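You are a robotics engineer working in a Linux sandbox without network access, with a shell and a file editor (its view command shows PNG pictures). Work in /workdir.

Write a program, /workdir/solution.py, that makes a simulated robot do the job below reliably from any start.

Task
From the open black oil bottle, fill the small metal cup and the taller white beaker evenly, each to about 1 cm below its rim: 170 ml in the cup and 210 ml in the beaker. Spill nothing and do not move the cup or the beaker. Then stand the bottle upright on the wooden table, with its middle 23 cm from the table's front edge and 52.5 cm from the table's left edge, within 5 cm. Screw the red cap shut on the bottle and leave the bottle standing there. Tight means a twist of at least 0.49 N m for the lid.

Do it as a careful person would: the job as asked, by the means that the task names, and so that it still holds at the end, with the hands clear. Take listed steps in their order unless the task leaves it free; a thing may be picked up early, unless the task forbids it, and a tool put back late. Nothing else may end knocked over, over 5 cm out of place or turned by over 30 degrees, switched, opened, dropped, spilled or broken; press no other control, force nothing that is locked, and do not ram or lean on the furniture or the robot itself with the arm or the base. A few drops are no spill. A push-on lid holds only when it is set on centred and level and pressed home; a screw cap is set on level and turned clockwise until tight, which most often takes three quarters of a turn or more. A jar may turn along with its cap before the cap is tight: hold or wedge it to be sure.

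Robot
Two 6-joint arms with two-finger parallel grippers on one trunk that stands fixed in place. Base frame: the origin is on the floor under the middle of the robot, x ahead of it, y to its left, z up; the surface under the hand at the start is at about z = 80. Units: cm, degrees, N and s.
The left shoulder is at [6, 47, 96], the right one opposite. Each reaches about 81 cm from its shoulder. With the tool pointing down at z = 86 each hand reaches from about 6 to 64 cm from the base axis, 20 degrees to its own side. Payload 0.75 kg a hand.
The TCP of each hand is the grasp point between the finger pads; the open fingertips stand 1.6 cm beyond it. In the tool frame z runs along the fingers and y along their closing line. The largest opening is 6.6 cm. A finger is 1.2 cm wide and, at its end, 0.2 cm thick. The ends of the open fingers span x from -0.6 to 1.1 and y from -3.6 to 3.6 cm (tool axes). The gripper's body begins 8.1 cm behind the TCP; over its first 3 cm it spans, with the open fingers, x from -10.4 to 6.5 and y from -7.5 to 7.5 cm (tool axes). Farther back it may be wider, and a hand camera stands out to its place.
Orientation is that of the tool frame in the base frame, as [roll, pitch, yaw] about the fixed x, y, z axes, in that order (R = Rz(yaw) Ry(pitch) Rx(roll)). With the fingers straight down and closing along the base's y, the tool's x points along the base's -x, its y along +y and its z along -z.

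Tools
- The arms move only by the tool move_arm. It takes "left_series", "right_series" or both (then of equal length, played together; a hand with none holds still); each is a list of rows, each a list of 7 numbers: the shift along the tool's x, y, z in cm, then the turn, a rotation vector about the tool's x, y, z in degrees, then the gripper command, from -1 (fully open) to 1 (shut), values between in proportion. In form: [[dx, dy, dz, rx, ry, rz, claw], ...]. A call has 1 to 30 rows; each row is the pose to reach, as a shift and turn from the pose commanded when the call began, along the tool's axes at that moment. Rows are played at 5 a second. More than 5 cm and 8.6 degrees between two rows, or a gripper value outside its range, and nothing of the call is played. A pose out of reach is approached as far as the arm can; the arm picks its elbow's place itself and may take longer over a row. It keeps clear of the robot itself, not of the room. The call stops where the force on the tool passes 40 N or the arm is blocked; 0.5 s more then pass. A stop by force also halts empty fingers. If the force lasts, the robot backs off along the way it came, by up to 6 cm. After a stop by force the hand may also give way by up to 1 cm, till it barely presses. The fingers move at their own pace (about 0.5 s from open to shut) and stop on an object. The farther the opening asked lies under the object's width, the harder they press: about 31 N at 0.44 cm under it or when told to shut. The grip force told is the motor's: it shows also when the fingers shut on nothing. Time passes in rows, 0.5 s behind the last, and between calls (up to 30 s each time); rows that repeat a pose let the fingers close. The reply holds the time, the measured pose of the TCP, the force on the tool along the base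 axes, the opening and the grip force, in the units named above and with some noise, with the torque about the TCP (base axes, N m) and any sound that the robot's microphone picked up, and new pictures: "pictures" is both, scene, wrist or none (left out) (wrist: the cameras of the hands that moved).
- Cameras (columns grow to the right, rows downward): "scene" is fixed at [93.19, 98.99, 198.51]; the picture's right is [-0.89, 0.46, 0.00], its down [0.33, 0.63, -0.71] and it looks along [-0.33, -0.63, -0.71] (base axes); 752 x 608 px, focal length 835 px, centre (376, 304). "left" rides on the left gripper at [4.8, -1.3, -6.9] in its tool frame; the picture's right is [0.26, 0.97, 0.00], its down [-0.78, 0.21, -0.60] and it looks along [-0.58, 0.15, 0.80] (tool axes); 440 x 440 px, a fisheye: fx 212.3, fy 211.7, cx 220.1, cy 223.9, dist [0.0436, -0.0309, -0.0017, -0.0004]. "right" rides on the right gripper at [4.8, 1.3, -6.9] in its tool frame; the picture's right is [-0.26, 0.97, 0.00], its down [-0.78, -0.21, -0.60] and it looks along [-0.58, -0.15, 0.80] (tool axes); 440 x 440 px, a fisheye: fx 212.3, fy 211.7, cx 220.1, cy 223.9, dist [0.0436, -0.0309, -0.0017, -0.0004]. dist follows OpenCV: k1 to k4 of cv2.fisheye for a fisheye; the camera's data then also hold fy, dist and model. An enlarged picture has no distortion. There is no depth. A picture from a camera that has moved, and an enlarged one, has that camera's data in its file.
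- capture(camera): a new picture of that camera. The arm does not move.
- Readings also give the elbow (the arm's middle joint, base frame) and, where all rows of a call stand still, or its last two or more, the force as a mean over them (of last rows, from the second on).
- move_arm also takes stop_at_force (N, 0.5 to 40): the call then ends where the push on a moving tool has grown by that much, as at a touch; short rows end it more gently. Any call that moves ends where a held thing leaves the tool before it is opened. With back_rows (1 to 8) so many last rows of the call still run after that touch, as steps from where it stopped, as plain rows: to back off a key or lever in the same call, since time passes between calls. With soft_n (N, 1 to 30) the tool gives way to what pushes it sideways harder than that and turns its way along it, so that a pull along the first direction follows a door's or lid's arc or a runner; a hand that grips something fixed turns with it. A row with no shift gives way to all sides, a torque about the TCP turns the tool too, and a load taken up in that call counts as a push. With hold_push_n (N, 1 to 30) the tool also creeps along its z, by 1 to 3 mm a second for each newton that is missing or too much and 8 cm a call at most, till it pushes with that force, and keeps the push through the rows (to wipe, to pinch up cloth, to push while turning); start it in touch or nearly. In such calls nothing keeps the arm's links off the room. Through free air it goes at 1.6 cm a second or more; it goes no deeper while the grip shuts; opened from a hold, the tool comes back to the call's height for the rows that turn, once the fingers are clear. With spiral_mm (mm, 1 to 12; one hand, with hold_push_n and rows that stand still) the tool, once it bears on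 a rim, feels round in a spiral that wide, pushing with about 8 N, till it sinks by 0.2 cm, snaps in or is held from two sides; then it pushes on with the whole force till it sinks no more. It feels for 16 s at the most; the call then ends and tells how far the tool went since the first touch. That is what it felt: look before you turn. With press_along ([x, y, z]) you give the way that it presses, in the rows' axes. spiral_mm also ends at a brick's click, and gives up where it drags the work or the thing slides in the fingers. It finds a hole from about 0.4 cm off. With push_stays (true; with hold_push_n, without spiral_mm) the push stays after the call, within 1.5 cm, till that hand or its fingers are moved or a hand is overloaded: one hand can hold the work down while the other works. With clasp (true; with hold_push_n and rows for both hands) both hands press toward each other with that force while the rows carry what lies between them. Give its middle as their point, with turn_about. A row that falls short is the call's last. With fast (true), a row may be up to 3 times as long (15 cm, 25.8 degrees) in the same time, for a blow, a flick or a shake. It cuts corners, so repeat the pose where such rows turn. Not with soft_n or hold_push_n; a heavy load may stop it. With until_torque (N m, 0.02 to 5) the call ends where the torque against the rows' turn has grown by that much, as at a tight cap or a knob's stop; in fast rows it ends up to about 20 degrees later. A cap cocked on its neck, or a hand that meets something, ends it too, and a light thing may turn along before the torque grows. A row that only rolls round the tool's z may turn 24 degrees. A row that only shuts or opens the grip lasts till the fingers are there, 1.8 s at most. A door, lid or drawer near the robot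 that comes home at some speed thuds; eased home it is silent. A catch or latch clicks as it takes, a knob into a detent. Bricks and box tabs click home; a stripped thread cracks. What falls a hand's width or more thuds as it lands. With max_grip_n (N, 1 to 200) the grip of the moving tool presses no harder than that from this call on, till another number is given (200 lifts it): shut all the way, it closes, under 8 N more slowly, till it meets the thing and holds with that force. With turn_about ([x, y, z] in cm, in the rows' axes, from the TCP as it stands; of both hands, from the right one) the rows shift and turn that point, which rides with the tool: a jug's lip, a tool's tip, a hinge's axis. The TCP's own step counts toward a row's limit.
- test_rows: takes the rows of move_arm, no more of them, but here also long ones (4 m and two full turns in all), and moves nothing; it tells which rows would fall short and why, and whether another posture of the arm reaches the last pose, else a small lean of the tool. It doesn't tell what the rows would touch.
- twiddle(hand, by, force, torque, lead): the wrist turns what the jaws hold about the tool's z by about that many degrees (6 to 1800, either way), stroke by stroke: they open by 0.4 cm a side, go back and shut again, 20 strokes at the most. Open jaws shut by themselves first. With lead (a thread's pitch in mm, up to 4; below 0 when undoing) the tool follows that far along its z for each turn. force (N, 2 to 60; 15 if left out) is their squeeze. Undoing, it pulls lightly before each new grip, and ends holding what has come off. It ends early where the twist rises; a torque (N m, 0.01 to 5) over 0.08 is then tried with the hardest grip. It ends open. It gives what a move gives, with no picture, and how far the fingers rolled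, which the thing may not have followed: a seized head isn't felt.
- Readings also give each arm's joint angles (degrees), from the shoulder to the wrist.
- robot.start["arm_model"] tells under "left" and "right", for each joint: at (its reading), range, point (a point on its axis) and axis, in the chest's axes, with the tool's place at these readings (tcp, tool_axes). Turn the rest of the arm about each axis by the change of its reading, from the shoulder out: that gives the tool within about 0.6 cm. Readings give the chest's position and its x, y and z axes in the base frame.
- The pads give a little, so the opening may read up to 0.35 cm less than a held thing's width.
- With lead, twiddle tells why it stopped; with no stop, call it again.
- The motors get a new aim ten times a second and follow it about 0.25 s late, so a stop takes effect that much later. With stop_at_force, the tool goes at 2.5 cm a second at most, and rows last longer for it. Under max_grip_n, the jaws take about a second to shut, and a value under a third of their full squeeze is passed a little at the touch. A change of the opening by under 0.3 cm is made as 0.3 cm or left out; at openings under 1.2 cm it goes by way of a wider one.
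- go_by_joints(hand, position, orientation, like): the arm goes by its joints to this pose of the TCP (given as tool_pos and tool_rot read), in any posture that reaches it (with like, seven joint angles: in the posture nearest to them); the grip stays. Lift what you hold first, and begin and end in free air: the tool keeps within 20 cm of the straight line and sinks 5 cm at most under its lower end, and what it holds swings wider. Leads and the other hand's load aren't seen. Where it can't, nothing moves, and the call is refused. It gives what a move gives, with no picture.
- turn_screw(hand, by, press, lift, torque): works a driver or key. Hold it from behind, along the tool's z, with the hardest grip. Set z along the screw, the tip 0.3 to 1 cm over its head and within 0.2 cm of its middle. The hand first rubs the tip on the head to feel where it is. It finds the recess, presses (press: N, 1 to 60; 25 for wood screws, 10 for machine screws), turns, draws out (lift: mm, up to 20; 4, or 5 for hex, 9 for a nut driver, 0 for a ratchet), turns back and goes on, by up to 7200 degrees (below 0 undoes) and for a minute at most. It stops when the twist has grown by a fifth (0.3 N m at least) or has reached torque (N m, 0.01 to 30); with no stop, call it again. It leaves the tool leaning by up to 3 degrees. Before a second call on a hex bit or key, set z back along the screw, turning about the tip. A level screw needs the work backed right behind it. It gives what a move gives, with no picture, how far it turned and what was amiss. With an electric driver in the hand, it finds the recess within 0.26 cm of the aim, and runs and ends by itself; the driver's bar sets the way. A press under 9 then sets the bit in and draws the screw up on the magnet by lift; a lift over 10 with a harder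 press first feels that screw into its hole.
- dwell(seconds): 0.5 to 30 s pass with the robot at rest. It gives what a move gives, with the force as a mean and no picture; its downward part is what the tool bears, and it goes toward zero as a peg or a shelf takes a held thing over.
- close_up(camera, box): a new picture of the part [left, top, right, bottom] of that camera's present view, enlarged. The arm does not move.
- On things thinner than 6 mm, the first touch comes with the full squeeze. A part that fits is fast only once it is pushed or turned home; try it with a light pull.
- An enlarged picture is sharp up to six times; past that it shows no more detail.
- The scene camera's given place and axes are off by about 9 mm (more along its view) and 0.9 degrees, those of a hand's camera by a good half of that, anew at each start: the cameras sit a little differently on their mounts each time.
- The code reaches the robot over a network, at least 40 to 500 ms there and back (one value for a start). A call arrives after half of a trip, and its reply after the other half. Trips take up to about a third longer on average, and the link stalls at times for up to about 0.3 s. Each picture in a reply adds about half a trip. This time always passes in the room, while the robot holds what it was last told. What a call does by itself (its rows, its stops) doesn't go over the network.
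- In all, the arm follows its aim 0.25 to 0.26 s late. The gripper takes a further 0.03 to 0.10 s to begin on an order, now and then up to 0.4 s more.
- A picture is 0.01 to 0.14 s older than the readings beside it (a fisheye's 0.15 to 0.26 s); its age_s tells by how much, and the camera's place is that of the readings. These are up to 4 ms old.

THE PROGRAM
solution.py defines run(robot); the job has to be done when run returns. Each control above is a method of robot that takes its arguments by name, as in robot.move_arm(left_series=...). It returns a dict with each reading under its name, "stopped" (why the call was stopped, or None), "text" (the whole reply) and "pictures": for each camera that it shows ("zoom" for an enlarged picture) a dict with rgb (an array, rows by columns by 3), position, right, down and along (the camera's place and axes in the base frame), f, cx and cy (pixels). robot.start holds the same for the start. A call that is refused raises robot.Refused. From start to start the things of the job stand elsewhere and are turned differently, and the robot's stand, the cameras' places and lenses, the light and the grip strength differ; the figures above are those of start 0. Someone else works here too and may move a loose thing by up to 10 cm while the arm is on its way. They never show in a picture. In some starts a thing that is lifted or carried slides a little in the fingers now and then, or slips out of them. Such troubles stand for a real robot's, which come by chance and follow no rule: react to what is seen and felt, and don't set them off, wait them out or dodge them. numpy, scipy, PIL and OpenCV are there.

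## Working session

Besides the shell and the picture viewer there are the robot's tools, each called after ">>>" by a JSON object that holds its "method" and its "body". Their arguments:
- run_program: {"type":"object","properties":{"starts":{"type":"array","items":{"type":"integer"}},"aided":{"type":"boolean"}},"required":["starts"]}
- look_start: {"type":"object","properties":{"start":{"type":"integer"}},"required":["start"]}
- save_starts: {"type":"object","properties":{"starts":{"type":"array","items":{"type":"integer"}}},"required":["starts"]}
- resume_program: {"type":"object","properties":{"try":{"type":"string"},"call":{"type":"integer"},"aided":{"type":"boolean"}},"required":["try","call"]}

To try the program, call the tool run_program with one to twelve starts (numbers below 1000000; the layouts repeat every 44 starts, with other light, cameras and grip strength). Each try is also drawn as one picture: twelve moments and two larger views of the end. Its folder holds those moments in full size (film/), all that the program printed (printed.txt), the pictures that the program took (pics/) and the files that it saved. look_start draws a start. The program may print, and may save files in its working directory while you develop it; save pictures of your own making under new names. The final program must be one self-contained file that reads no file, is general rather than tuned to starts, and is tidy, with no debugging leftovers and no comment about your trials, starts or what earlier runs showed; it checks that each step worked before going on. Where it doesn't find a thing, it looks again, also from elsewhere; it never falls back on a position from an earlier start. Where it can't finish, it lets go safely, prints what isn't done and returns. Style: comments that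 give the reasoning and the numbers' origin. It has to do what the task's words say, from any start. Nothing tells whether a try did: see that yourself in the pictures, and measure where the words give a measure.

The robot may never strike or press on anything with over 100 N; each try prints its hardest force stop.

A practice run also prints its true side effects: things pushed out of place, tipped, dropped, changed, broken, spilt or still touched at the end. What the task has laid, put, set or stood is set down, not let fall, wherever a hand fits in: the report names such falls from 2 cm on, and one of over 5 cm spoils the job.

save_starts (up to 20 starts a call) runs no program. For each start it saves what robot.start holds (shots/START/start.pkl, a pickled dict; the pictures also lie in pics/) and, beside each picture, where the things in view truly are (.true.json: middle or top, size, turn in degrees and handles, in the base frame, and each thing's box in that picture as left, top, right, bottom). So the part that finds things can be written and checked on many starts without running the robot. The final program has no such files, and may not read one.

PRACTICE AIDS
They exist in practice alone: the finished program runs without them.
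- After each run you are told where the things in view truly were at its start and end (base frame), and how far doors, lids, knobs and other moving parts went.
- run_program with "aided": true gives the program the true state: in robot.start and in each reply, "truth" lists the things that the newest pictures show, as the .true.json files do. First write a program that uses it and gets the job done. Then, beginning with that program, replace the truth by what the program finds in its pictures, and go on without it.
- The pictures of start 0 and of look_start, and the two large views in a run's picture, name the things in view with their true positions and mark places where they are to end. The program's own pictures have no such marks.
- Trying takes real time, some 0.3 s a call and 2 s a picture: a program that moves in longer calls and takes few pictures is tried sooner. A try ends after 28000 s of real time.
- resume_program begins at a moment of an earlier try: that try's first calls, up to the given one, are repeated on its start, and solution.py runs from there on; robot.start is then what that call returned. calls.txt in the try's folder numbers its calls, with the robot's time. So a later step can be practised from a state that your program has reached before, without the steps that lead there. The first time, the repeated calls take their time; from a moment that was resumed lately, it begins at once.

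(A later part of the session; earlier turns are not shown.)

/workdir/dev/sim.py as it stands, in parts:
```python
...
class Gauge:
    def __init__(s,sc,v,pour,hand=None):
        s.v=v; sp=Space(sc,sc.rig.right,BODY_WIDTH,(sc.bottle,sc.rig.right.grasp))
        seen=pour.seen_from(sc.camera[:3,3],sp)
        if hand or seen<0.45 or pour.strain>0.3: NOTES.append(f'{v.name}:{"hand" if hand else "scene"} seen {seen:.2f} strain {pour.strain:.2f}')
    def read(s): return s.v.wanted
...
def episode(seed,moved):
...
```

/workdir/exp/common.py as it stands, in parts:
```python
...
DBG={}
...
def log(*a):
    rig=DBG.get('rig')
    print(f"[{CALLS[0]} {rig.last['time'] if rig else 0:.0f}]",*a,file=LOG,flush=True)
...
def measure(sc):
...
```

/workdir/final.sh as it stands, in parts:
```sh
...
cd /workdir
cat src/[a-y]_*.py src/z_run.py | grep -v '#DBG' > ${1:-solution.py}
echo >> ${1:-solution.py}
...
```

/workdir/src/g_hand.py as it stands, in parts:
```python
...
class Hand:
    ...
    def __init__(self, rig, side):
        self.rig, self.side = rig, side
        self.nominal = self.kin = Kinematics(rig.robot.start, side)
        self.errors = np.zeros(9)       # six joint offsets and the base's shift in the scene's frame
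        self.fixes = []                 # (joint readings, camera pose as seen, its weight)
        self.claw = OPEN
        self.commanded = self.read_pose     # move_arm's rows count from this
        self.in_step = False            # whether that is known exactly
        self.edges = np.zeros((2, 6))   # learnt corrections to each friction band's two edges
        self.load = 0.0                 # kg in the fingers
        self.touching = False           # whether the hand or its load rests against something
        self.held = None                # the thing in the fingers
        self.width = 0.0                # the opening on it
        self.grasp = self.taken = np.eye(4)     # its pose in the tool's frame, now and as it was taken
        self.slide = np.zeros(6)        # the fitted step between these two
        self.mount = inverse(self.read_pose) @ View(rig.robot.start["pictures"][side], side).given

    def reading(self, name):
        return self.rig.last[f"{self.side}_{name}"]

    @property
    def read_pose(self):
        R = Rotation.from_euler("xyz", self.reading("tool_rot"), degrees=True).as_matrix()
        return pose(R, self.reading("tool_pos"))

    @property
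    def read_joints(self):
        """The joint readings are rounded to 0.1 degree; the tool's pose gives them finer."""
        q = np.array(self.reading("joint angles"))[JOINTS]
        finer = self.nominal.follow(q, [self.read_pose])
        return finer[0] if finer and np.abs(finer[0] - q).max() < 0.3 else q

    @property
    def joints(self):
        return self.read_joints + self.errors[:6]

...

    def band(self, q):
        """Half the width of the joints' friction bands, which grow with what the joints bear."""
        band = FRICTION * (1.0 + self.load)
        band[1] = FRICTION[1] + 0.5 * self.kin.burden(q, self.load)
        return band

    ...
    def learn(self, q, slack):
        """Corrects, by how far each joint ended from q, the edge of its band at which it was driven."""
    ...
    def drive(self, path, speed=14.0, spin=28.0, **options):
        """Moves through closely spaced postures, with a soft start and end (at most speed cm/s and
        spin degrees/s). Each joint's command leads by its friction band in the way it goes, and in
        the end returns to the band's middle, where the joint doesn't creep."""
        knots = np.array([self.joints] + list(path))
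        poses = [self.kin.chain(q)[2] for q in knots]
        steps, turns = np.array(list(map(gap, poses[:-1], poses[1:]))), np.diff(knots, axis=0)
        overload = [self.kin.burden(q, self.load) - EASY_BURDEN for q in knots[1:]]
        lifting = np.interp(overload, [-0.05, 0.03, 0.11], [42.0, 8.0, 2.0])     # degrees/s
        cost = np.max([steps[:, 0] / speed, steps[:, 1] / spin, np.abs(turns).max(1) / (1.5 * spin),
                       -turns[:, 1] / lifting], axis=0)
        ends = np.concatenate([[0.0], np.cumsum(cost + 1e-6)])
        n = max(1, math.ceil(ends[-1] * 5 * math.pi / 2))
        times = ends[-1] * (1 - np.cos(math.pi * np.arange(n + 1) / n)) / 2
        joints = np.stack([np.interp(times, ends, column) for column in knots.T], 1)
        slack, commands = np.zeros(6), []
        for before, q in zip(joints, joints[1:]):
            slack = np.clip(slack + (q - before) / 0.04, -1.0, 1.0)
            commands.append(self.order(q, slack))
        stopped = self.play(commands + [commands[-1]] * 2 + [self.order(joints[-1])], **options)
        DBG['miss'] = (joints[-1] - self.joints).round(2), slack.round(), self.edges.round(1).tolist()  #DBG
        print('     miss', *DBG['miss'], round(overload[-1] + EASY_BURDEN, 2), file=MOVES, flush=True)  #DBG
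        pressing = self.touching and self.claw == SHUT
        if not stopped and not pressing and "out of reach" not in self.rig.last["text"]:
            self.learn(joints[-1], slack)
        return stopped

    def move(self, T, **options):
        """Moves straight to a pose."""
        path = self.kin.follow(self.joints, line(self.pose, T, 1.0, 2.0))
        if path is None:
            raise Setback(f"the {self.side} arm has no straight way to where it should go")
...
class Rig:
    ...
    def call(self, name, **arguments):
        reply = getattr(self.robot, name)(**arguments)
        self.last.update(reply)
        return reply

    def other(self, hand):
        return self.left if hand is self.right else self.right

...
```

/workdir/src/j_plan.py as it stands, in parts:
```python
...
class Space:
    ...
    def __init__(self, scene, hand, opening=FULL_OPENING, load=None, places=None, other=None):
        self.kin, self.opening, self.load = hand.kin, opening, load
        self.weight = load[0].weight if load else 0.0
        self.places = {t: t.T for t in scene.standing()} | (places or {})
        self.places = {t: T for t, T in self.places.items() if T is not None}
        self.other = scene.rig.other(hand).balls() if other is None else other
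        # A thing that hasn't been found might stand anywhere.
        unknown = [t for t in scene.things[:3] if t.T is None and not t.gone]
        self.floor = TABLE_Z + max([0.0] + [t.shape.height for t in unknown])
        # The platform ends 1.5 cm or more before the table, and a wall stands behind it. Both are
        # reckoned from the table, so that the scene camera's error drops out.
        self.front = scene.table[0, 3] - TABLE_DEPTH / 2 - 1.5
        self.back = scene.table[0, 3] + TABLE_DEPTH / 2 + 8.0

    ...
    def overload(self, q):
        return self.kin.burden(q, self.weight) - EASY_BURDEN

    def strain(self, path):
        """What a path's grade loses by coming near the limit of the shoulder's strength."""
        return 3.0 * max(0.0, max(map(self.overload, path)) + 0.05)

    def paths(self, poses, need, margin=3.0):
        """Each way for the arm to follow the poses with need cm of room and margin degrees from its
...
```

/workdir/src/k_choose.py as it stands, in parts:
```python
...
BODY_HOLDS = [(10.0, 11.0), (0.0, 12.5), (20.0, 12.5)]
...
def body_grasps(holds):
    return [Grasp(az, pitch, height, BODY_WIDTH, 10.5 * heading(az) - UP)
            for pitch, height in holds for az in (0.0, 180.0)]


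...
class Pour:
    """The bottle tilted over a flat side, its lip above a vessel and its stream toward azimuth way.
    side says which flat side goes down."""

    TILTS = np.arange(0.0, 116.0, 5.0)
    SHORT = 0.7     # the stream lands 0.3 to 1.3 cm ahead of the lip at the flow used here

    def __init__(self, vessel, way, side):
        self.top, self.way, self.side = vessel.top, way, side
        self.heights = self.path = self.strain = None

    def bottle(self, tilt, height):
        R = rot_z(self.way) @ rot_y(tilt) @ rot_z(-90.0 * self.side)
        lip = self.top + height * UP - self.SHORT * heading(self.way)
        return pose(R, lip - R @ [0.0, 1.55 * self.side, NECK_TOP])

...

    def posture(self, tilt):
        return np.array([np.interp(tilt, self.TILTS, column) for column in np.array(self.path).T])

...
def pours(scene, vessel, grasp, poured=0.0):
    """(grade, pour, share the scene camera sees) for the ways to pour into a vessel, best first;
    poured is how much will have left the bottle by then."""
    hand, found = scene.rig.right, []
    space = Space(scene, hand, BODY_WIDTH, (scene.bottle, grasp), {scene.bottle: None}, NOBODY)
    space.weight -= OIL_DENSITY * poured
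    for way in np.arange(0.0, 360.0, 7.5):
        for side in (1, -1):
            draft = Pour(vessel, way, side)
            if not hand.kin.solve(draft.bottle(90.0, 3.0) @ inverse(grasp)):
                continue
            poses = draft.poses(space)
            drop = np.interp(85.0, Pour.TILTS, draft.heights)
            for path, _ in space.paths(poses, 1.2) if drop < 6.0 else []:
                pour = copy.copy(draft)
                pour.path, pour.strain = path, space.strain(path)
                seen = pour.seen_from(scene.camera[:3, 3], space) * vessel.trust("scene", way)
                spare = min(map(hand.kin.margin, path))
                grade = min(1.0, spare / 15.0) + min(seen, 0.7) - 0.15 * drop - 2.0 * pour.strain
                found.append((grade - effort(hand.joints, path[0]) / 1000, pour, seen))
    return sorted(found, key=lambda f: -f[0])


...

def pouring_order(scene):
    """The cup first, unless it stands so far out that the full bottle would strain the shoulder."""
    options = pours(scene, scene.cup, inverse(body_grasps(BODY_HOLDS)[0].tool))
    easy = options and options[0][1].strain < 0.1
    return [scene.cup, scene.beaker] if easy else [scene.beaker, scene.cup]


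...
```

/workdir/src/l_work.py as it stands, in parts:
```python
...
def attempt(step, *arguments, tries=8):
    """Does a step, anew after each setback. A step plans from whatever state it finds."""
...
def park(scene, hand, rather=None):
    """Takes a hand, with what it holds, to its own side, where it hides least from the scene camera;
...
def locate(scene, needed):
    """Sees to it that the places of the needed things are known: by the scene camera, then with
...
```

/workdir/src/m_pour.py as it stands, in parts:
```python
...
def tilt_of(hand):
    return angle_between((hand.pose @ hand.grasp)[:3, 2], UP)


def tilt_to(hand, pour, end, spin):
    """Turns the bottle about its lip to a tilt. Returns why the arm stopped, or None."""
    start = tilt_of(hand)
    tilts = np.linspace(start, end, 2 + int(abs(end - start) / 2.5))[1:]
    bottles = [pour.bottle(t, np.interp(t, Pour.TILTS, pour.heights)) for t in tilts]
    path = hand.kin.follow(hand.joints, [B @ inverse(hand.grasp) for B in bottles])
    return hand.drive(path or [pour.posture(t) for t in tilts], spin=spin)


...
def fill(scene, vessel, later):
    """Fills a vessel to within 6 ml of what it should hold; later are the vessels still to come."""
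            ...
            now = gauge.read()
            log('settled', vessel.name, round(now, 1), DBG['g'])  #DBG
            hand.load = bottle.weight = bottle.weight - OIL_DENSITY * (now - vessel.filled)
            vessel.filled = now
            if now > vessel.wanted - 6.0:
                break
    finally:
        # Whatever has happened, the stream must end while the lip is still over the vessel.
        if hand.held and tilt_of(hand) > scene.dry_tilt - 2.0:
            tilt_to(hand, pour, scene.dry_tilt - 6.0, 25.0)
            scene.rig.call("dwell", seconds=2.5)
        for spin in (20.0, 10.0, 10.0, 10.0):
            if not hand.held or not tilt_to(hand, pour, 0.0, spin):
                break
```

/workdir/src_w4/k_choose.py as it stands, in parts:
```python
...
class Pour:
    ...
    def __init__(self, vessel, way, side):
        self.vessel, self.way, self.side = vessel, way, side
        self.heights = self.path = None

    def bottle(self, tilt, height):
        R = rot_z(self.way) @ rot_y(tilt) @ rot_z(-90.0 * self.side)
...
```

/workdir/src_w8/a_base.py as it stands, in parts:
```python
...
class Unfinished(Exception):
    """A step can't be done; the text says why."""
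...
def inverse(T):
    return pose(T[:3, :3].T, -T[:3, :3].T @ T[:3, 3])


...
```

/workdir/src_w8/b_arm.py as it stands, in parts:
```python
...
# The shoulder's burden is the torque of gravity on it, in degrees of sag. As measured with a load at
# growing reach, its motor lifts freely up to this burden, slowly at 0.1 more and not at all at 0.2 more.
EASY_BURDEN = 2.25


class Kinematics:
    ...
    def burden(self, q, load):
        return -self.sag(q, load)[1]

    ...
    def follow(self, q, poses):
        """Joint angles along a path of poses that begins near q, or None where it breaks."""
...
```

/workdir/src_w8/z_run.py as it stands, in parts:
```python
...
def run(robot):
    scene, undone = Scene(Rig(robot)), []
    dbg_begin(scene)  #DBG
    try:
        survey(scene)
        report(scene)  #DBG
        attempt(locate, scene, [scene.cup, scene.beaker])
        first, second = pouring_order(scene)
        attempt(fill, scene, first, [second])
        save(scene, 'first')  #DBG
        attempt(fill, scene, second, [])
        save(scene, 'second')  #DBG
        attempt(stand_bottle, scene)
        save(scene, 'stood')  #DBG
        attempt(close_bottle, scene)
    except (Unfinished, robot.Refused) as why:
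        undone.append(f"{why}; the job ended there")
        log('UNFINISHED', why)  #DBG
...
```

```bash
cd /workdir && cp -r src src_w9 && sed -n 150,175p src/l_work.py && sed -n 285,345p src/l_work.py && sed -n 262,295p src/k_choose.py && grep -n "def locate" -A32 src/l_work.py && grep -n "FULL_WEIGHT" src/f_things.py && cat > dev/burd.py <<'E'
import sys
src=open('/workdir/dev/sim.py').read().split("if __name__")[0]
exec(src)
_approach=approach
def approach(sc,v):
    o=pours(sc,v,sc.rig.right.grasp); h=sc.rig.right
    rows=[(g+0.5*(s>=0.45),max(h.kin.burden(q,sc.bottle.weight) for q in p.path),p.heights[17],s,p.way,min(map(h.kin.margin,p.path))) for g,p,s in o]
    t=[]
    for k,b0 in ((0,0),(3,2.1),(4,2.05)):
        r=max(rows,key=lambda r:r[0]-k*max(0,r[1]-b0)); t.append(f'b{r[1]:.2f} d{r[2]:.1f} s{r[3]:.1f} m{r[5]:.0f}')
    NOTES.append(f'{v.name[0]}: '+(t[0] if t[0]==t[1]==t[2] else ' > '.join(t))+f' min {min(r[1] for r in rows):.2f}')
    return _approach(sc,v)
def stand_bottle(sc): raise Unfinished('x')
def free_hand(*a): pass
def faults(sc): return []
for s in eval(sys.argv[1]):
    import io,contextlib
    with contextlib.redirect_stdout(io.StringIO()): episode(s,[])
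    print(s%44,[n for n in NOTES if n[1]==':'],flush=True)
E
(python3 dev/burd.py "range(0,22)" > /tmp/b0.txt & python3 dev/burd.py "range(22,44)" > /tmp/b1.txt; wait); cat /tmp/b0.txt /tmp/b1.txt
```

```text
    log('sight', thing.name, round(seen.match, 2), round(seen.shown, 2), (T - thing.T)[:2, 3].round(2), round(gap(T, thing.T)[1], 1))  #DBG
    if seen.match < 0.5 - thing.leeway or seen.shown < 0.25 or gap(T, thing.T)[0] > 1.5:
        thing.lose()
        raise Setback(f"the {hand.side} hand doesn't see the {thing.name} where it was")
    return T


def lift_height(hand, q):
    """How high to lift a thing off the table. What the shoulder can't lift is only eased, and slides."""
    return np.interp(hand.kin.burden(q, hand.load) - EASY_BURDEN, [0.0, 0.08], [2.0, 0.5])


def take(scene, hand, thing, ways, lift=True):
    """Takes a standing thing by the first of the ways (grade, grasp, postures) that can be reached,
    and lifts it a little. Returns the grasp."""
    if hand.claw != OPEN:
        hand.grip(OPEN, 2)
    grasp = ways[travel(scene, hand, [path[-1] for _, _, path in ways])][1]
    T = sight(scene, hand, thing)
    at, entry = T @ grasp.tool, T[:3, :3] @ grasp.entry
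    hand.settle(shifted(at, -0.8 * entry))
    watch(scene)
    stopped = hand.move(at, speed=5.0) or hand.settle(at, 0.2)
    st(hand, 'at', thing)  #DBG
    if not stopped:
        hand.grip(SHUT, 4)
    if hand is scene.rig.left:
        park(scene, hand)


def hold_bottle(scene, vessels):
    """Gets the bottle into the right hand, by a hold that serves for these vessels and for standing it."""
    left, hand, bottle = scene.rig.left, scene.rig.right, scene.bottle
    for carrier in scene.rig.hands:
        check_hold(carrier)
        if carrier.held is bottle:
            slid, swung = gap(inverse(carrier.taken), inverse(carrier.grasp))
            if carrier is left or abs(carrier.width - BODY_WIDTH) > 0.45 or slid > 2.5 or swung > 15.0:
                put_down(scene, carrier, bottle.place)
    for shifts in range(4):
        if hand.held:
            return
        locate(scene, [bottle, scene.cup, scene.beaker])
        grades = {hold: hold_grade(scene, hold, vessels) for hold in BODY_HOLDS}
        holds = [hold for hold in BODY_HOLDS if grades[hold] > max(-2.0, max(grades.values()) - 0.2)]
        if not holds:
            raise Unfinished("the right arm can't reach to pour or to stand the bottle")
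        ways = sorted(reachable(scene, hand, bottle, bottle.T, body_grasps(holds), NOBODY),
                      key=lambda way: -grades[way[1].hold] - 0.5 * way[0])
        overloads = [hand.kin.burden(path[0], bottle.weight) - EASY_BURDEN for _, _, path in ways]
        easy = [way for way, over in zip(ways, overloads) if way[0] > 0.2 and over < 0.0]
        ways = easy or [way for way, over in zip(ways, overloads) if over < 0.03]
        log('holds', {k: round(v, 2) for k, v in grades.items()}, len(easy), [(round(w[0], 2), w[1].hold) for w in ways], np.round(overloads, 2))  #DBG
        if not (easy or ways and shifts > 1):
            locate(scene, [thing for thing in scene.things if thing is not left.held])
            if options := handovers(scene, holds):
                shift_bottle(scene, *options[0])
                continue
        if ways:
            park(scene, left)
            take(scene, hand, bottle, ways[:4])
    if not hand.held:
        raise Unfinished("the right hand finds no way to take the bottle")


    found = []
    for cost, B in sorted(targets, key=lambda t: t[0]):
        if found and 2.0 - cost < found[0][0]:
            break
        way = [bottle.T] + line(bottle.T, B, 3.0, 10.0)
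        rooms = [min([9.0] + [t.clearance(placed(T, BOTTLE_BALLS), t.T) for t in others]) for T in way]
        if rooms[-1] < 2.5 or min(rooms) < min(2.0, rooms[0] - 0.3):
            continue
        takes = reachable(scene, rig.right, bottle, B, body_grasps(holds), NOBODY)
        for hand, grade, grasp, path in grasps if takes else []:
            poses = [shifted(T, 1.5 * UP) @ grasp.tool for T in way] + grasp.poses(B)[1:]
            carry = hand.kin.follow(path[1], poses)
            if carry is None or (spare := min(map(hand.kin.margin, carry))) < 3.0:
                continue
            # A bottle that slides a little is still held by its body, but not by its neck.
            grade = min(grade + 0.3, spare / 12.0, 0.8) + 0.2 * (grasp.width == BODY_WIDTH)
            grade += min(takes[0][0] + 0.2, 1.0) - cost
            # The bottle's filling is known to some 70 g only, which is 0.07 of burden.
            burden = rig.right.kin.burden(takes[0][2][0], bottle.weight) + 0.07
            grade -= 4.0 * max(0.0, burden - EASY_BURDEN)
            space = Space(scene, hand, places={bottle: None}, other=NOBODY)
            space.weight = bottle.weight
            if space.strain(carry) > max(0.15, space.strain(carry[:1]) + 0.03):
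                continue
            if (not found or grade > found[0][0] - 0.1) and min(map(space.room, carry)) > 1.5:
                found = sorted(found + [(grade, hand, grasp, path, B)], key=lambda f: -f[0])
    return found


99:def locate(scene, needed):
100-    """Sees to it that the places of the needed things are known: by the scene camera, then with
101-    the arms out of its way, then by the hands' cameras from several sides."""
102-    def lost():
103-        return [t for t in needed if t.T is None]
104-
105-    scene.update()
106-    hands = [h for h in scene.rig.hands[::-1] if not h.touching]
107-    for hand in hands:
108-        if lost():
109-            park(scene, hand)
110-    spots = apply(scene.table, [[-18, 5, 0], [-15, -25, 0], [10, -20, 0], [8, 8, 0]])
111-    for hand in hands:
112-        if lost() and not hand.held:
113-            for spot in spots:
114-                if lost() and look_at(scene, hand, spot):
115-                    scene.update(scene.view(hand))
116-            park(scene, hand)
117-    for thing in lost():
118-        thing.gone = True
119-    if lost():
120-        raise Unfinished(f"the {lost()[0].name} is not to be seen standing on the table")
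121-
122-
123-def survey(scene):
124-    """Finds the table and the things, and calibrates the arms."""
125-    rig = scene.rig
126-    for hand in rig.hands:
127-        hand.synchronise((0.0, 4.0, 8.0))
128-        any(scene.fit_mount(hand) for _ in range(3))
129-    if not scene.find_table():      # the arms may hide it: draw them up and back
130-        for hand in rig.hands:
131-            hand.jump(np.array([0.0, -35.0, 100.0, 0.0, 90.0, 0.0]))
25:FULL_WEIGHT = 0.6       # kg, by the sag of the arm that holds the bottle
0 ['c: b1.83 d2.9 s0.7 m29 min 1.80', 'b: b0.89 d2.5 s0.7 m19 min 0.89']
1 ['c: b2.15 d2.5 s0.8 m21 > b2.14 d2.5 s0.8 m24 > b2.14 d2.5 s0.8 m24 min 2.14', 'b: b1.37 d2.5 s0.7 m20 min 1.36']
2 ['b: b1.49 d2.5 s0.7 m42 min 1.40', 'c: b2.21 d2.5 s0.5 m17 min 2.21']
3 ['c: b2.00 d2.5 s1.0 m23 min 1.88', 'b: b1.34 d2.5 s1.0 m17 min 1.15']
4 ['b: b2.07 d2.5 s1.0 m26 > b2.07 d2.5 s1.0 m26 > b2.01 d2.5 s1.0 m29 min 1.86', 'c: b2.30 d4.3 s1.0 m15 min 2.29']
5 ['c: b1.88 d2.5 s1.0 m18 min 1.87', 'b: b1.06 d2.5 s0.8 m18 min 1.01']
6 ['b: b1.37 d2.5 s1.0 m17 min 1.23', 'c: b2.14 d2.5 s0.9 m16 min 2.14']
7 ['b: b1.66 d2.5 s1.0 m20 min 1.55', 'c: b2.14 d5.5 s1.0 m14 > b2.11 d5.7 s1.0 m17 > b2.11 d5.7 s1.0 m17 min 2.11']
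8 ['c: b1.97 d2.5 s0.7 m26 min 1.96', 'b: b1.05 d2.5 s0.7 m25 min 0.99']
9 ['b: b1.25 d2.5 s0.7 m29 min 1.22', 'c: b2.03 d2.5 s0.7 m21 min 2.03']
10 ['c: b2.22 d2.5 s0.7 m17 > b2.02 d3.5 s1.0 m14 > b2.02 d3.5 s1.0 m14 min 2.01', 'b: b1.34 d2.5 s0.7 m16 min 1.16']
11 ['c: b2.16 d3.2 s1.0 m25 > b2.09 d4.3 s1.0 m24 > b2.03 d4.9 s1.0 m20 min 1.90', 'b: b1.70 d2.5 s1.0 m22 min 1.09']
12 ['c: b1.97 d2.5 s0.7 m23 min 1.96', 'b: b0.89 d2.5 s0.8 m23 min 0.83']
13 ['c: b1.94 d2.5 s1.0 m17 min 1.93', 'b: b0.86 d2.5 s0.8 m22 min 0.86']
14 ['b: b1.42 d2.5 s1.0 m16 min 1.36', 'c: b2.22 d2.5 s1.0 m14 min 2.21']
15 ['c: b2.11 d2.5 s1.0 m26 > b2.06 d2.5 s1.0 m29 > b2.00 d2.5 s1.0 m28 min 1.73', 'b: b1.56 d2.5 s1.0 m19 min 1.55']
16 ['c: b2.18 d2.5 s0.7 m19 > b2.07 d2.5 s0.5 m19 > b1.95 d2.5 s0.6 m22 min 1.95', 'b: b1.47 d2.5 s0.7 m30 min 1.47']
17 ['c: b1.93 d2.5 s1.0 m20 min 1.69', 'b: b1.12 d2.5 s0.9 m15 min 1.12']
18 ['c: b1.70 d2.5 s1.0 m35 min 1.69', 'b: b0.95 d2.8 s0.8 m19 min 0.84']
19 ['c: b2.17 d2.5 s0.5 m24 > b2.01 d2.5 s0.5 m22 > b2.01 d2.5 s0.5 m22 min 1.76', 'b: b1.70 d2.9 s0.7 m16 min 1.15']
20 ['b: b1.64 d2.5 s1.0 m33 min 1.64', 'c: b2.20 d4.7 s0.0 m16 > b2.16 d5.0 s0.0 m21 > b2.16 d5.0 s0.0 m21 min 2.16']
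21 ['c: b2.12 d2.5 s0.9 m15 > b2.06 d2.5 s0.9 m20 > b2.01 d2.5 s0.9 m24 min 1.95', 'b: b1.73 d2.5 s0.9 m18 min 1.59']
22 ['c: b2.18 d2.5 s0.9 m24 min 2.18', 'b: b1.49 d2.5 s0.7 m34 min 1.36']
23 ['c: b1.96 d2.5 s0.7 m19 min 1.94', 'b: b1.84 d2.5 s0.9 m21 min 1.63']
24 ['c: b2.05 d2.5 s0.7 m16 min 2.04', 'b: b1.16 d2.5 s0.7 m22 min 1.07']
25 ['c: b1.98 d2.5 s1.0 m16 min 1.76', 'b: b1.27 d2.6 s1.0 m19 min 1.05']
26 ['c: b2.09 d2.5 s1.0 m20 > b2.09 d2.5 s1.0 m20 > b2.09 d2.5 s1.0 m26 min 2.09', 'b: b1.25 d2.5 s1.0 m18 min 1.12']
27 ['b: b1.82 d2.5 s1.0 m33 min 1.76', 'c: b2.27 d5.5 s1.0 m19 > b2.27 d5.0 s0.8 m13 > b2.27 d5.0 s0.8 m13 min 2.27']
28 ['b: b1.95 d2.5 s1.0 m17 min 1.88', 'c: b2.13 d5.0 s1.0 m21 min 2.12']
29 ['c: b1.88 d2.5 s0.8 m27 min 1.88', 'b: b1.14 d2.5 s1.0 m18 min 1.01']
30 ['c: b2.10 d2.5 s1.0 m23 > b2.10 d2.5 s1.0 m25 > b2.10 d2.5 s1.0 m25 min 2.10', 'b: b1.10 d2.5 s1.0 m15 min 0.95']
31 ['c: b2.25 d2.5 s1.0 m18 > b2.24 d2.8 s1.0 m20 > b2.24 d2.8 s1.0 m20 min 2.24', 'b: b1.25 d2.5 s1.0 m18 min 1.11']
32 ['b: b2.17 d2.5 s0.9 m22 > b2.06 d2.5 s0.7 m31 > b2.06 d2.5 s0.7 m31 min 2.06', 'c: b2.33 d4.8 s0.8 m14 min 2.33']
33 ['c: b2.09 d2.5 s1.0 m21 min 1.97', 'b: b1.27 d2.5 s1.0 m18 min 1.27']
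34 ['c: b1.82 d2.5 s1.0 m29 min 1.60', 'b: b1.16 d2.5 s1.0 m14 min 0.79']
35 ['c: b2.14 d3.8 s0.8 m25 > b2.14 d3.8 s0.8 m25 > b2.08 d5.3 s0.8 m30 min 1.94', 'b: b1.53 d2.5 s0.7 m19 min 1.03']
36 ['c: b2.23 d2.5 s1.0 m24 min 2.22', 'b: b0.91 d2.5 s1.0 m15 min 0.88']
37 ['b: b2.02 d2.5 s0.8 m27 min 1.52', 'c: b2.22 d2.5 s0.7 m17 min 2.22']
38 ['c: b1.92 d2.5 s0.9 m20 min 1.67', 'b: b1.15 d2.5 s0.9 m17 min 1.15']
39 ['b: b2.17 d2.5 s0.9 m27 > b2.14 d2.5 s1.0 m29 > b2.14 d2.5 s1.0 m29 min 2.13', 'c: b2.20 d2.9 s1.0 m17 min 2.20']
40 ['c: b1.96 d2.5 s0.9 m25 min 1.92', 'b: b1.18 d2.5 s1.0 m16 min 1.04']
41 ['c: b2.24 d2.5 s1.0 m17 min 2.24', 'b: b1.40 d2.5 s1.0 m18 min 1.40']
42 ['c: b2.21 d2.5 s0.5 m20 min 1.87', 'b: b1.22 d2.5 s0.8 m15 min 1.22']
43 ['b: b1.68 d2.5 s1.0 m33 min 1.46', 'c: b2.27 d2.5 s1.0 m14 min 2.27']
```

```bash
cd /workdir && cat dev/ed.py | head -20; cat > /tmp/e.py <<'E'
exec(open('/workdir/dev/ed.py').read())
import os; os.chdir('/workdir')
def S(f,a,b):
    p='src/'+f; s=open(p).read(); assert s.count(a)==1,(f,a,s.count(a)); open(p,'w').write(s.replace(a,b))
S('b_arm.py','''# growing reach, its motor lifts freely up to this burden, slowly at 0.1 more and not at all at 0.2 more.
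''','''# growing reach, its motor lifts freely up to this burden, slowly at 0.1 more and not at all at 0.2 more.
# With a fuller bottle or a stiffer joint it may stall from 0.1 less on.
''')
S('g_hand.py','''        self.load = 0.0                 # kg in the fingers
''','''        self.load = 0.0                 # kg in the fingers
        self.strength = EASY_BURDEN     # the burden that the shoulder lifts freely; a stall lowers it
''')
S('g_hand.py','''    def band(self, q):''','''    def overload(self, q, load):
        return self.kin.burden(q, load) - self.strength

    def band(self, q):''')
S('g_hand.py','''        overload = [self.kin.burden(q, self.load) - EASY_BURDEN for q in knots[1:]]
''','''        overload = [self.overload(q, self.load) for q in knots[1:]]
''')
S('g_hand.py','round(overload[-1] + EASY_BURDEN, 2)','round(overload[-1] + self.strength, 2)')
S('g_hand.py','''            self.learn(joints[-1], slack)
        return stopped
''','''            self.learn(joints[-1], slack)
        burden = self.kin.burden(self.joints, self.load)
        if not pressing and burden > EASY_BURDEN - 0.15 and self.joints[1] > joints[-1][1] + 1.0:
            self.strength = min(self.strength, burden - 0.2)    # the shoulder has stayed behind
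            log('STALL', self.side, round(burden, 2))  #DBG
        return stopped
''')
S('j_plan.py','''        self.kin, self.opening, self.load = hand.kin, opening, load
''','''        self.kin, self.strength, self.opening, self.load = hand.kin, hand.strength, opening, load
''')
S('j_plan.py','return self.kin.burden(q, self.weight) - EASY_BURDEN','return self.kin.burden(q, self.weight) - self.strength')
S('k_choose.py','''        self.heights = self.path = self.strain = None
''','''        self.heights = self.path = None
        self.heavy = False      # whether the shoulder may fail to lift on this path
''')
S('k_choose.py','''                pour.path, pour.strain = path, space.strain(path)
''','''                overload = max(map(space.overload, path))
                pour.path, pour.heavy = path, overload > -0.1
                pour.strain = overload  #DBG
''')
S('k_choose.py','''                grade = min(1.0, spare / 15.0) + min(seen, 0.7) - 0.15 * drop - 2.0 * pour.strain
''','''                grade = min(1.0, spare / 15.0) + min(seen, 0.7) - 0.15 * drop
                grade -= 2.0 * space.strain(path) + np.interp(overload, [-0.15, -0.05], [0.0, 0.3])
''')
S('k_choose.py','''def pouring_order(scene):
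    """The cup first, unless it stands so far out that the full bottle would strain the shoulder."""
    options = pours(scene, scene.cup, inverse(body_grasps(BODY_HOLDS)[0].tool))
    easy = options and options[0][1].strain < 0.1
    return [scene.cup, scene.beaker] if easy else [scene.beaker, scene.cup]
''','''def pouring_order(scene):
    """The cup first, unless it stands so far out that the full bottle would strain the shoulder."""
    options = pours(scene, scene.cup, inverse(body_grasps(BODY_HOLDS)[0].tool))
    easy = options and not options[0][1].heavy
    return [scene.cup, scene.beaker] if easy else [scene.beaker, scene.cup]
''')
S('k_choose.py','''            burden = rig.right.kin.burden(takes[0][2][0], bottle.weight) + 0.07
            grade -= 4.0 * max(0.0, burden - EASY_BURDEN)
''','''            grade -= 4.0 * max(0.0, rig.right.overload(takes[0][2][0], bottle.weight) + 0.07)
''')
S('l_work.py','np.interp(hand.kin.burden(q, hand.load) - EASY_BURDEN, [0.0, 0.08]','np.interp(hand.overload(q, hand.load), [0.0, 0.08]')
S('l_work.py','[hand.kin.burden(path[0], bottle.weight) - EASY_BURDEN for','[hand.overload(path[0], bottle.weight) for')
S('m_pour.py','''    bottles = [pour.bottle(t, np.interp(t, Pour.TILTS, pour.heights)) for t in tilts]
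    path = hand.kin.follow(hand.joints, [B @ inverse(hand.grasp) for B in bottles])
    return''','''    lowest = np.interp(tilts, Pour.TILTS, pour.heights)
    # Where the shoulder may stall, the lip comes in up to 2 cm higher, and then sinks as far as saves
    # the shoulder from lifting.
    spare = np.clip(Pour.HIGHEST - pour.drop, 0.0, 2.0) if pour.heavy else 0.0
    for extra in np.linspace(spare, 0.0, 1 + math.ceil(spare / 0.2)):
        bottles = map(pour.bottle, tilts, lowest + extra * np.minimum(tilts / 60.0, 1.0))
        path = hand.kin.follow(hand.joints, [B @ inverse(hand.grasp) for B in bottles])
        if path and path[-1][1] >= hand.joints[1]:
            break
    return''')
S('k_choose.py','''    SHORT = 0.7     # the stream lands 0.3 to 1.3 cm ahead of the lip at the flow used here
''','''    SHORT = 0.7     # the stream lands 0.3 to 1.3 cm ahead of the lip at the flow used here
    HIGHEST = 6.0   # from a lip higher above the rim, it would come too near the far wall
''')
S('k_choose.py','''    def posture(self, tilt):''','''    @property
    def drop(self):
        """How high the lip is above the rim when the oil begins to run."""
        return np.interp(85.0, self.TILTS, self.heights)

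    def posture(self, tilt):''')
S('k_choose.py','''            drop = np.interp(85.0, Pour.TILTS, draft.heights)
            for path, _ in space.paths(poses, 1.2) if drop < 6.0 else []:
''','''            for path, _ in space.paths(poses, 1.2) if draft.drop < Pour.HIGHEST else []:
''')
S('k_choose.py','- 0.15 * drop\n','- 0.15 * pour.drop\n')
S('m_pour.py','''        if hand.held and tilt_of(hand) > scene.dry_tilt - 2.0:
            tilt_to(hand, pour, scene.dry_tilt - 6.0, 25.0)
            scene.rig.call("dwell", seconds=2.5)
''','''        if hand.held and tilt_of(hand) > scene.dry_tilt - 2.0:
            for _ in range(3):
                if not tilt_to(hand, pour, scene.dry_tilt - 6.0, 25.0):
                    break
            scene.rig.call("dwell", seconds=2.5)
''')
S('m_pour.py','''            if not hand.held or not tilt_to(hand, pour, 0.0, spin):
                break
''','''            if not hand.held or not tilt_to(hand, pour, 0.0, spin):
                break


def fill_first(scene):
    """Fills one of the two vessels and returns the other. The order is weighed anew at each attempt,
    since a stall of the shoulder may change it."""
    locate(scene, [scene.cup, scene.beaker])
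    first, second = pouring_order(scene)
    fill(scene, first, [second])
    return second
''')
S('z_run.py','''        attempt(locate, scene, [scene.cup, scene.beaker])
        first, second = pouring_order(scene)
        attempt(fill, scene, first, [second])
''','''        second = attempt(fill_first, scene)
''')
E
python3 /tmp/e.py && sed -i "s/or pour.strain>0.3: NOTES/or pour.heavy: NOTES/; s/strain {pour.strain:.2f}/heavy {pour.heavy} drop {pour.drop:.1f}/" dev/sim.py && ./final.sh /tmp/f.py && grep -n "def park" -A28 src/l_work.py && grep -n "def check_hold" -A22 src/l_work.py src/i_scene.py | cut -d- -f3- | head -40
```

```text
def sub(path, old, new, count=1):
    path='/workdir/src/'+path
    s=open(path).read()
    assert s.count(old)>=1, (path, old[:60])
    if count==1: assert s.count(old)==1, (path, old[:60], s.count(old))
    open(path,'w').write(s.replace(old,new))
def span(path, first, until, new):
    path='/workdir/src/'+path
    s=open(path).read()
    a=s.index(first); b=s.index(until,a) if until else len(s)
    open(path,'w').write(s[:a]+new+s[b:])
2664 lines, longest 108
unused globals []
unused local eye in visible
unused methods []
unread attrs []
60:def park(scene, hand, rather=None):
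61-    """Takes a hand, with what it holds, to its own side, where it hides least from the scene camera;
62-    or, if that hides little more, to the point where it would rather be."""
63-    space, options = Space(scene, hand, hand.opening, hand.held and (hand.held, hand.grasp)), []
64-    spots = apply(scene.table, grid([-22, 0, 20], [-35, -20, -5, 10], 3.0)).reshape(-1, 3)
65-    things = [apply(t.T, t.shape.middle) for t in scene.standing()]
66-    sights = np.array([*spots, *things, scene.goal + 20.0 * UP])
67-    for outward in (-20.0, 5.0, 30.0):
68-        az = outward * np.sign(hand.kin.shoulder[1])
69-        R = rot_z(az - azimuth(hand.pose[:3, 2])) @ hand.pose[:3, :3] if hand.held else tool_axes(az, 70.0)
70-        high = hand.kin.shoulder + 27.0 * heading(az) + 40.0 * UP + hand.kin.hand * R[:, 2]
71-        for place, bonus in [(high, 0.0)] + ([] if rather is None else [(rather, 0.1)]):
72-            for (q,), _ in space.paths([pose(R, place)], 2.0):
73-                seen = in_sight(scene.camera[:3, 3], sights, space.balls(q))
74-                options.append((seen + bonus - abs(outward - 5.0) / 500 - effort(hand.joints, q) / 5000, q))
75-    postures = [q for _, q in sorted(options, key=lambda o: -o[0])]
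76-    if not postures or effort(hand.joints, postures[0]) > 10.0:
77-        travel(scene, hand, postures, detour=False)
78-
79-
80-def lookouts(scene, hand, target, other=None):
81-    """(grade, posture) from which a hand's camera has a point in view beyond the fingers."""
82-    space, found = Space(scene, hand, other=other), []
83-    for pitch, distance in ((75, 30), (60, 22), (60, 34), (45, 28), (45, 42), (36, 36), (36, 50), (45, 54)):
84-        for skew in (0, -20, 20, -40, 40, -70, 70):
85-            R = tool_axes(azimuth(target - hand.kin.shoulder) + skew, pitch)
86-            found += [(grade - effort(hand.joints, q) / 500 - max(0, distance - 34) / 50, q)
87-                      for (q,), grade in space.paths([pose(R, target - distance * R[:, 2])], 4.0)]
88-    return sorted(found, key=lambda f: -f[0])
src/l_work.py:195:def check_hold(hand):
    if hand.held and hand.opening < hand.width - 0.6:
        thing = hand.let_go()
        thing.T, thing.fallen = None, True
        raise Setback(f"the {thing.name} slipped out of the fingers")


def check_grasp(scene, hand):
    """Looks how the held thing lies in the fingers now."""
    check_hold(hand)
    T = hand.pose @ hand.grasp
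    view = scene.rig.zoom(scene.view(), hand.held.corners(T), 0.15)
    scene.hide_arms(view, apply(T, hand.held.shape.middle), loads=False)
    scene.hide_things(view, hand.held, T)
    scene.track(hand, view)
    log('track', DBG['track'])  #DBG


def release(hand, entry=None):
    """Opens the hand and draws it back, the way it came in or else along its fingers."""
    hand.touching = True
    here = hand.pose
    hand.let_go()
```

```bash
cd /workdir && cat > exp/e83.py <<'E'

# the same heavy pour as before, cup first
pouring_order=lambda sc:[sc.cup,sc.beaker]
_pours=pours
def pours(sc,v,g,poured=0.0):
    o=_pours(sc,v,g,poured)
    if v is sc.cup and sc.rig.right.held: o=[x for x in o if x[1].way==240.0 and x[1].side==-1][:1] or o
    return o
_fill=fill
class Enough(Exception): pass
def fill(sc,v,later):
    _fill(sc,v,later); park(sc,sc.rig.right); measure(sc); raise Enough()
_run=run
def run(robot):
    try: _run(robot)
    except Enough: print('enough')
E
./build.sh exp/common.py src/z_run.py exp/e83.py; (nohup python3 dev/sim.py "range(0,44)" "[]" > /tmp/s0.txt 2>&1 &)
```

```text
2814 solution.py
```

>>> {"method": "run_program", "body": {"starts": [454105], "aided": true}}

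```text
start 454105: the program ran to its end; ended at 158 s after 128 calls; force stops 0; side effects: oil bottle is still touched; picture: runs/061_start454105/film.png
truly, at the start (base frame, cm): motor oil bottle middle [41.4, -9.0, 91.1], turned -63.0 degrees; oil cup middle [58.9, -27.1, 83.8], turned -160.0 degrees; coolant beaker middle [38.4, -23.7, 84.5], turned 80.0 degrees; long wooden table top [55.0, 7.5, 80.0], turned 90.0 degrees; lid middle [34.0, 5.0, 81.1], turned 90.0 degrees
truly, at the end (base frame, cm): motor oil bottle middle [47.6, -70.5, 127.8], turned 148.0 degrees; oil cup middle [58.9, -27.1, 83.8], turned -160.0 degrees; coolant beaker middle [38.4, -23.7, 84.5], turned 80.0 degrees; long wooden table top [55.0, 7.5, 80.0], turned 90.0 degrees
cup depth 1.07 V 163 (match 0.96 seen 1.00) beaker depth 9.00 V -8 (match 1.00 seen 1.00)
enough
```

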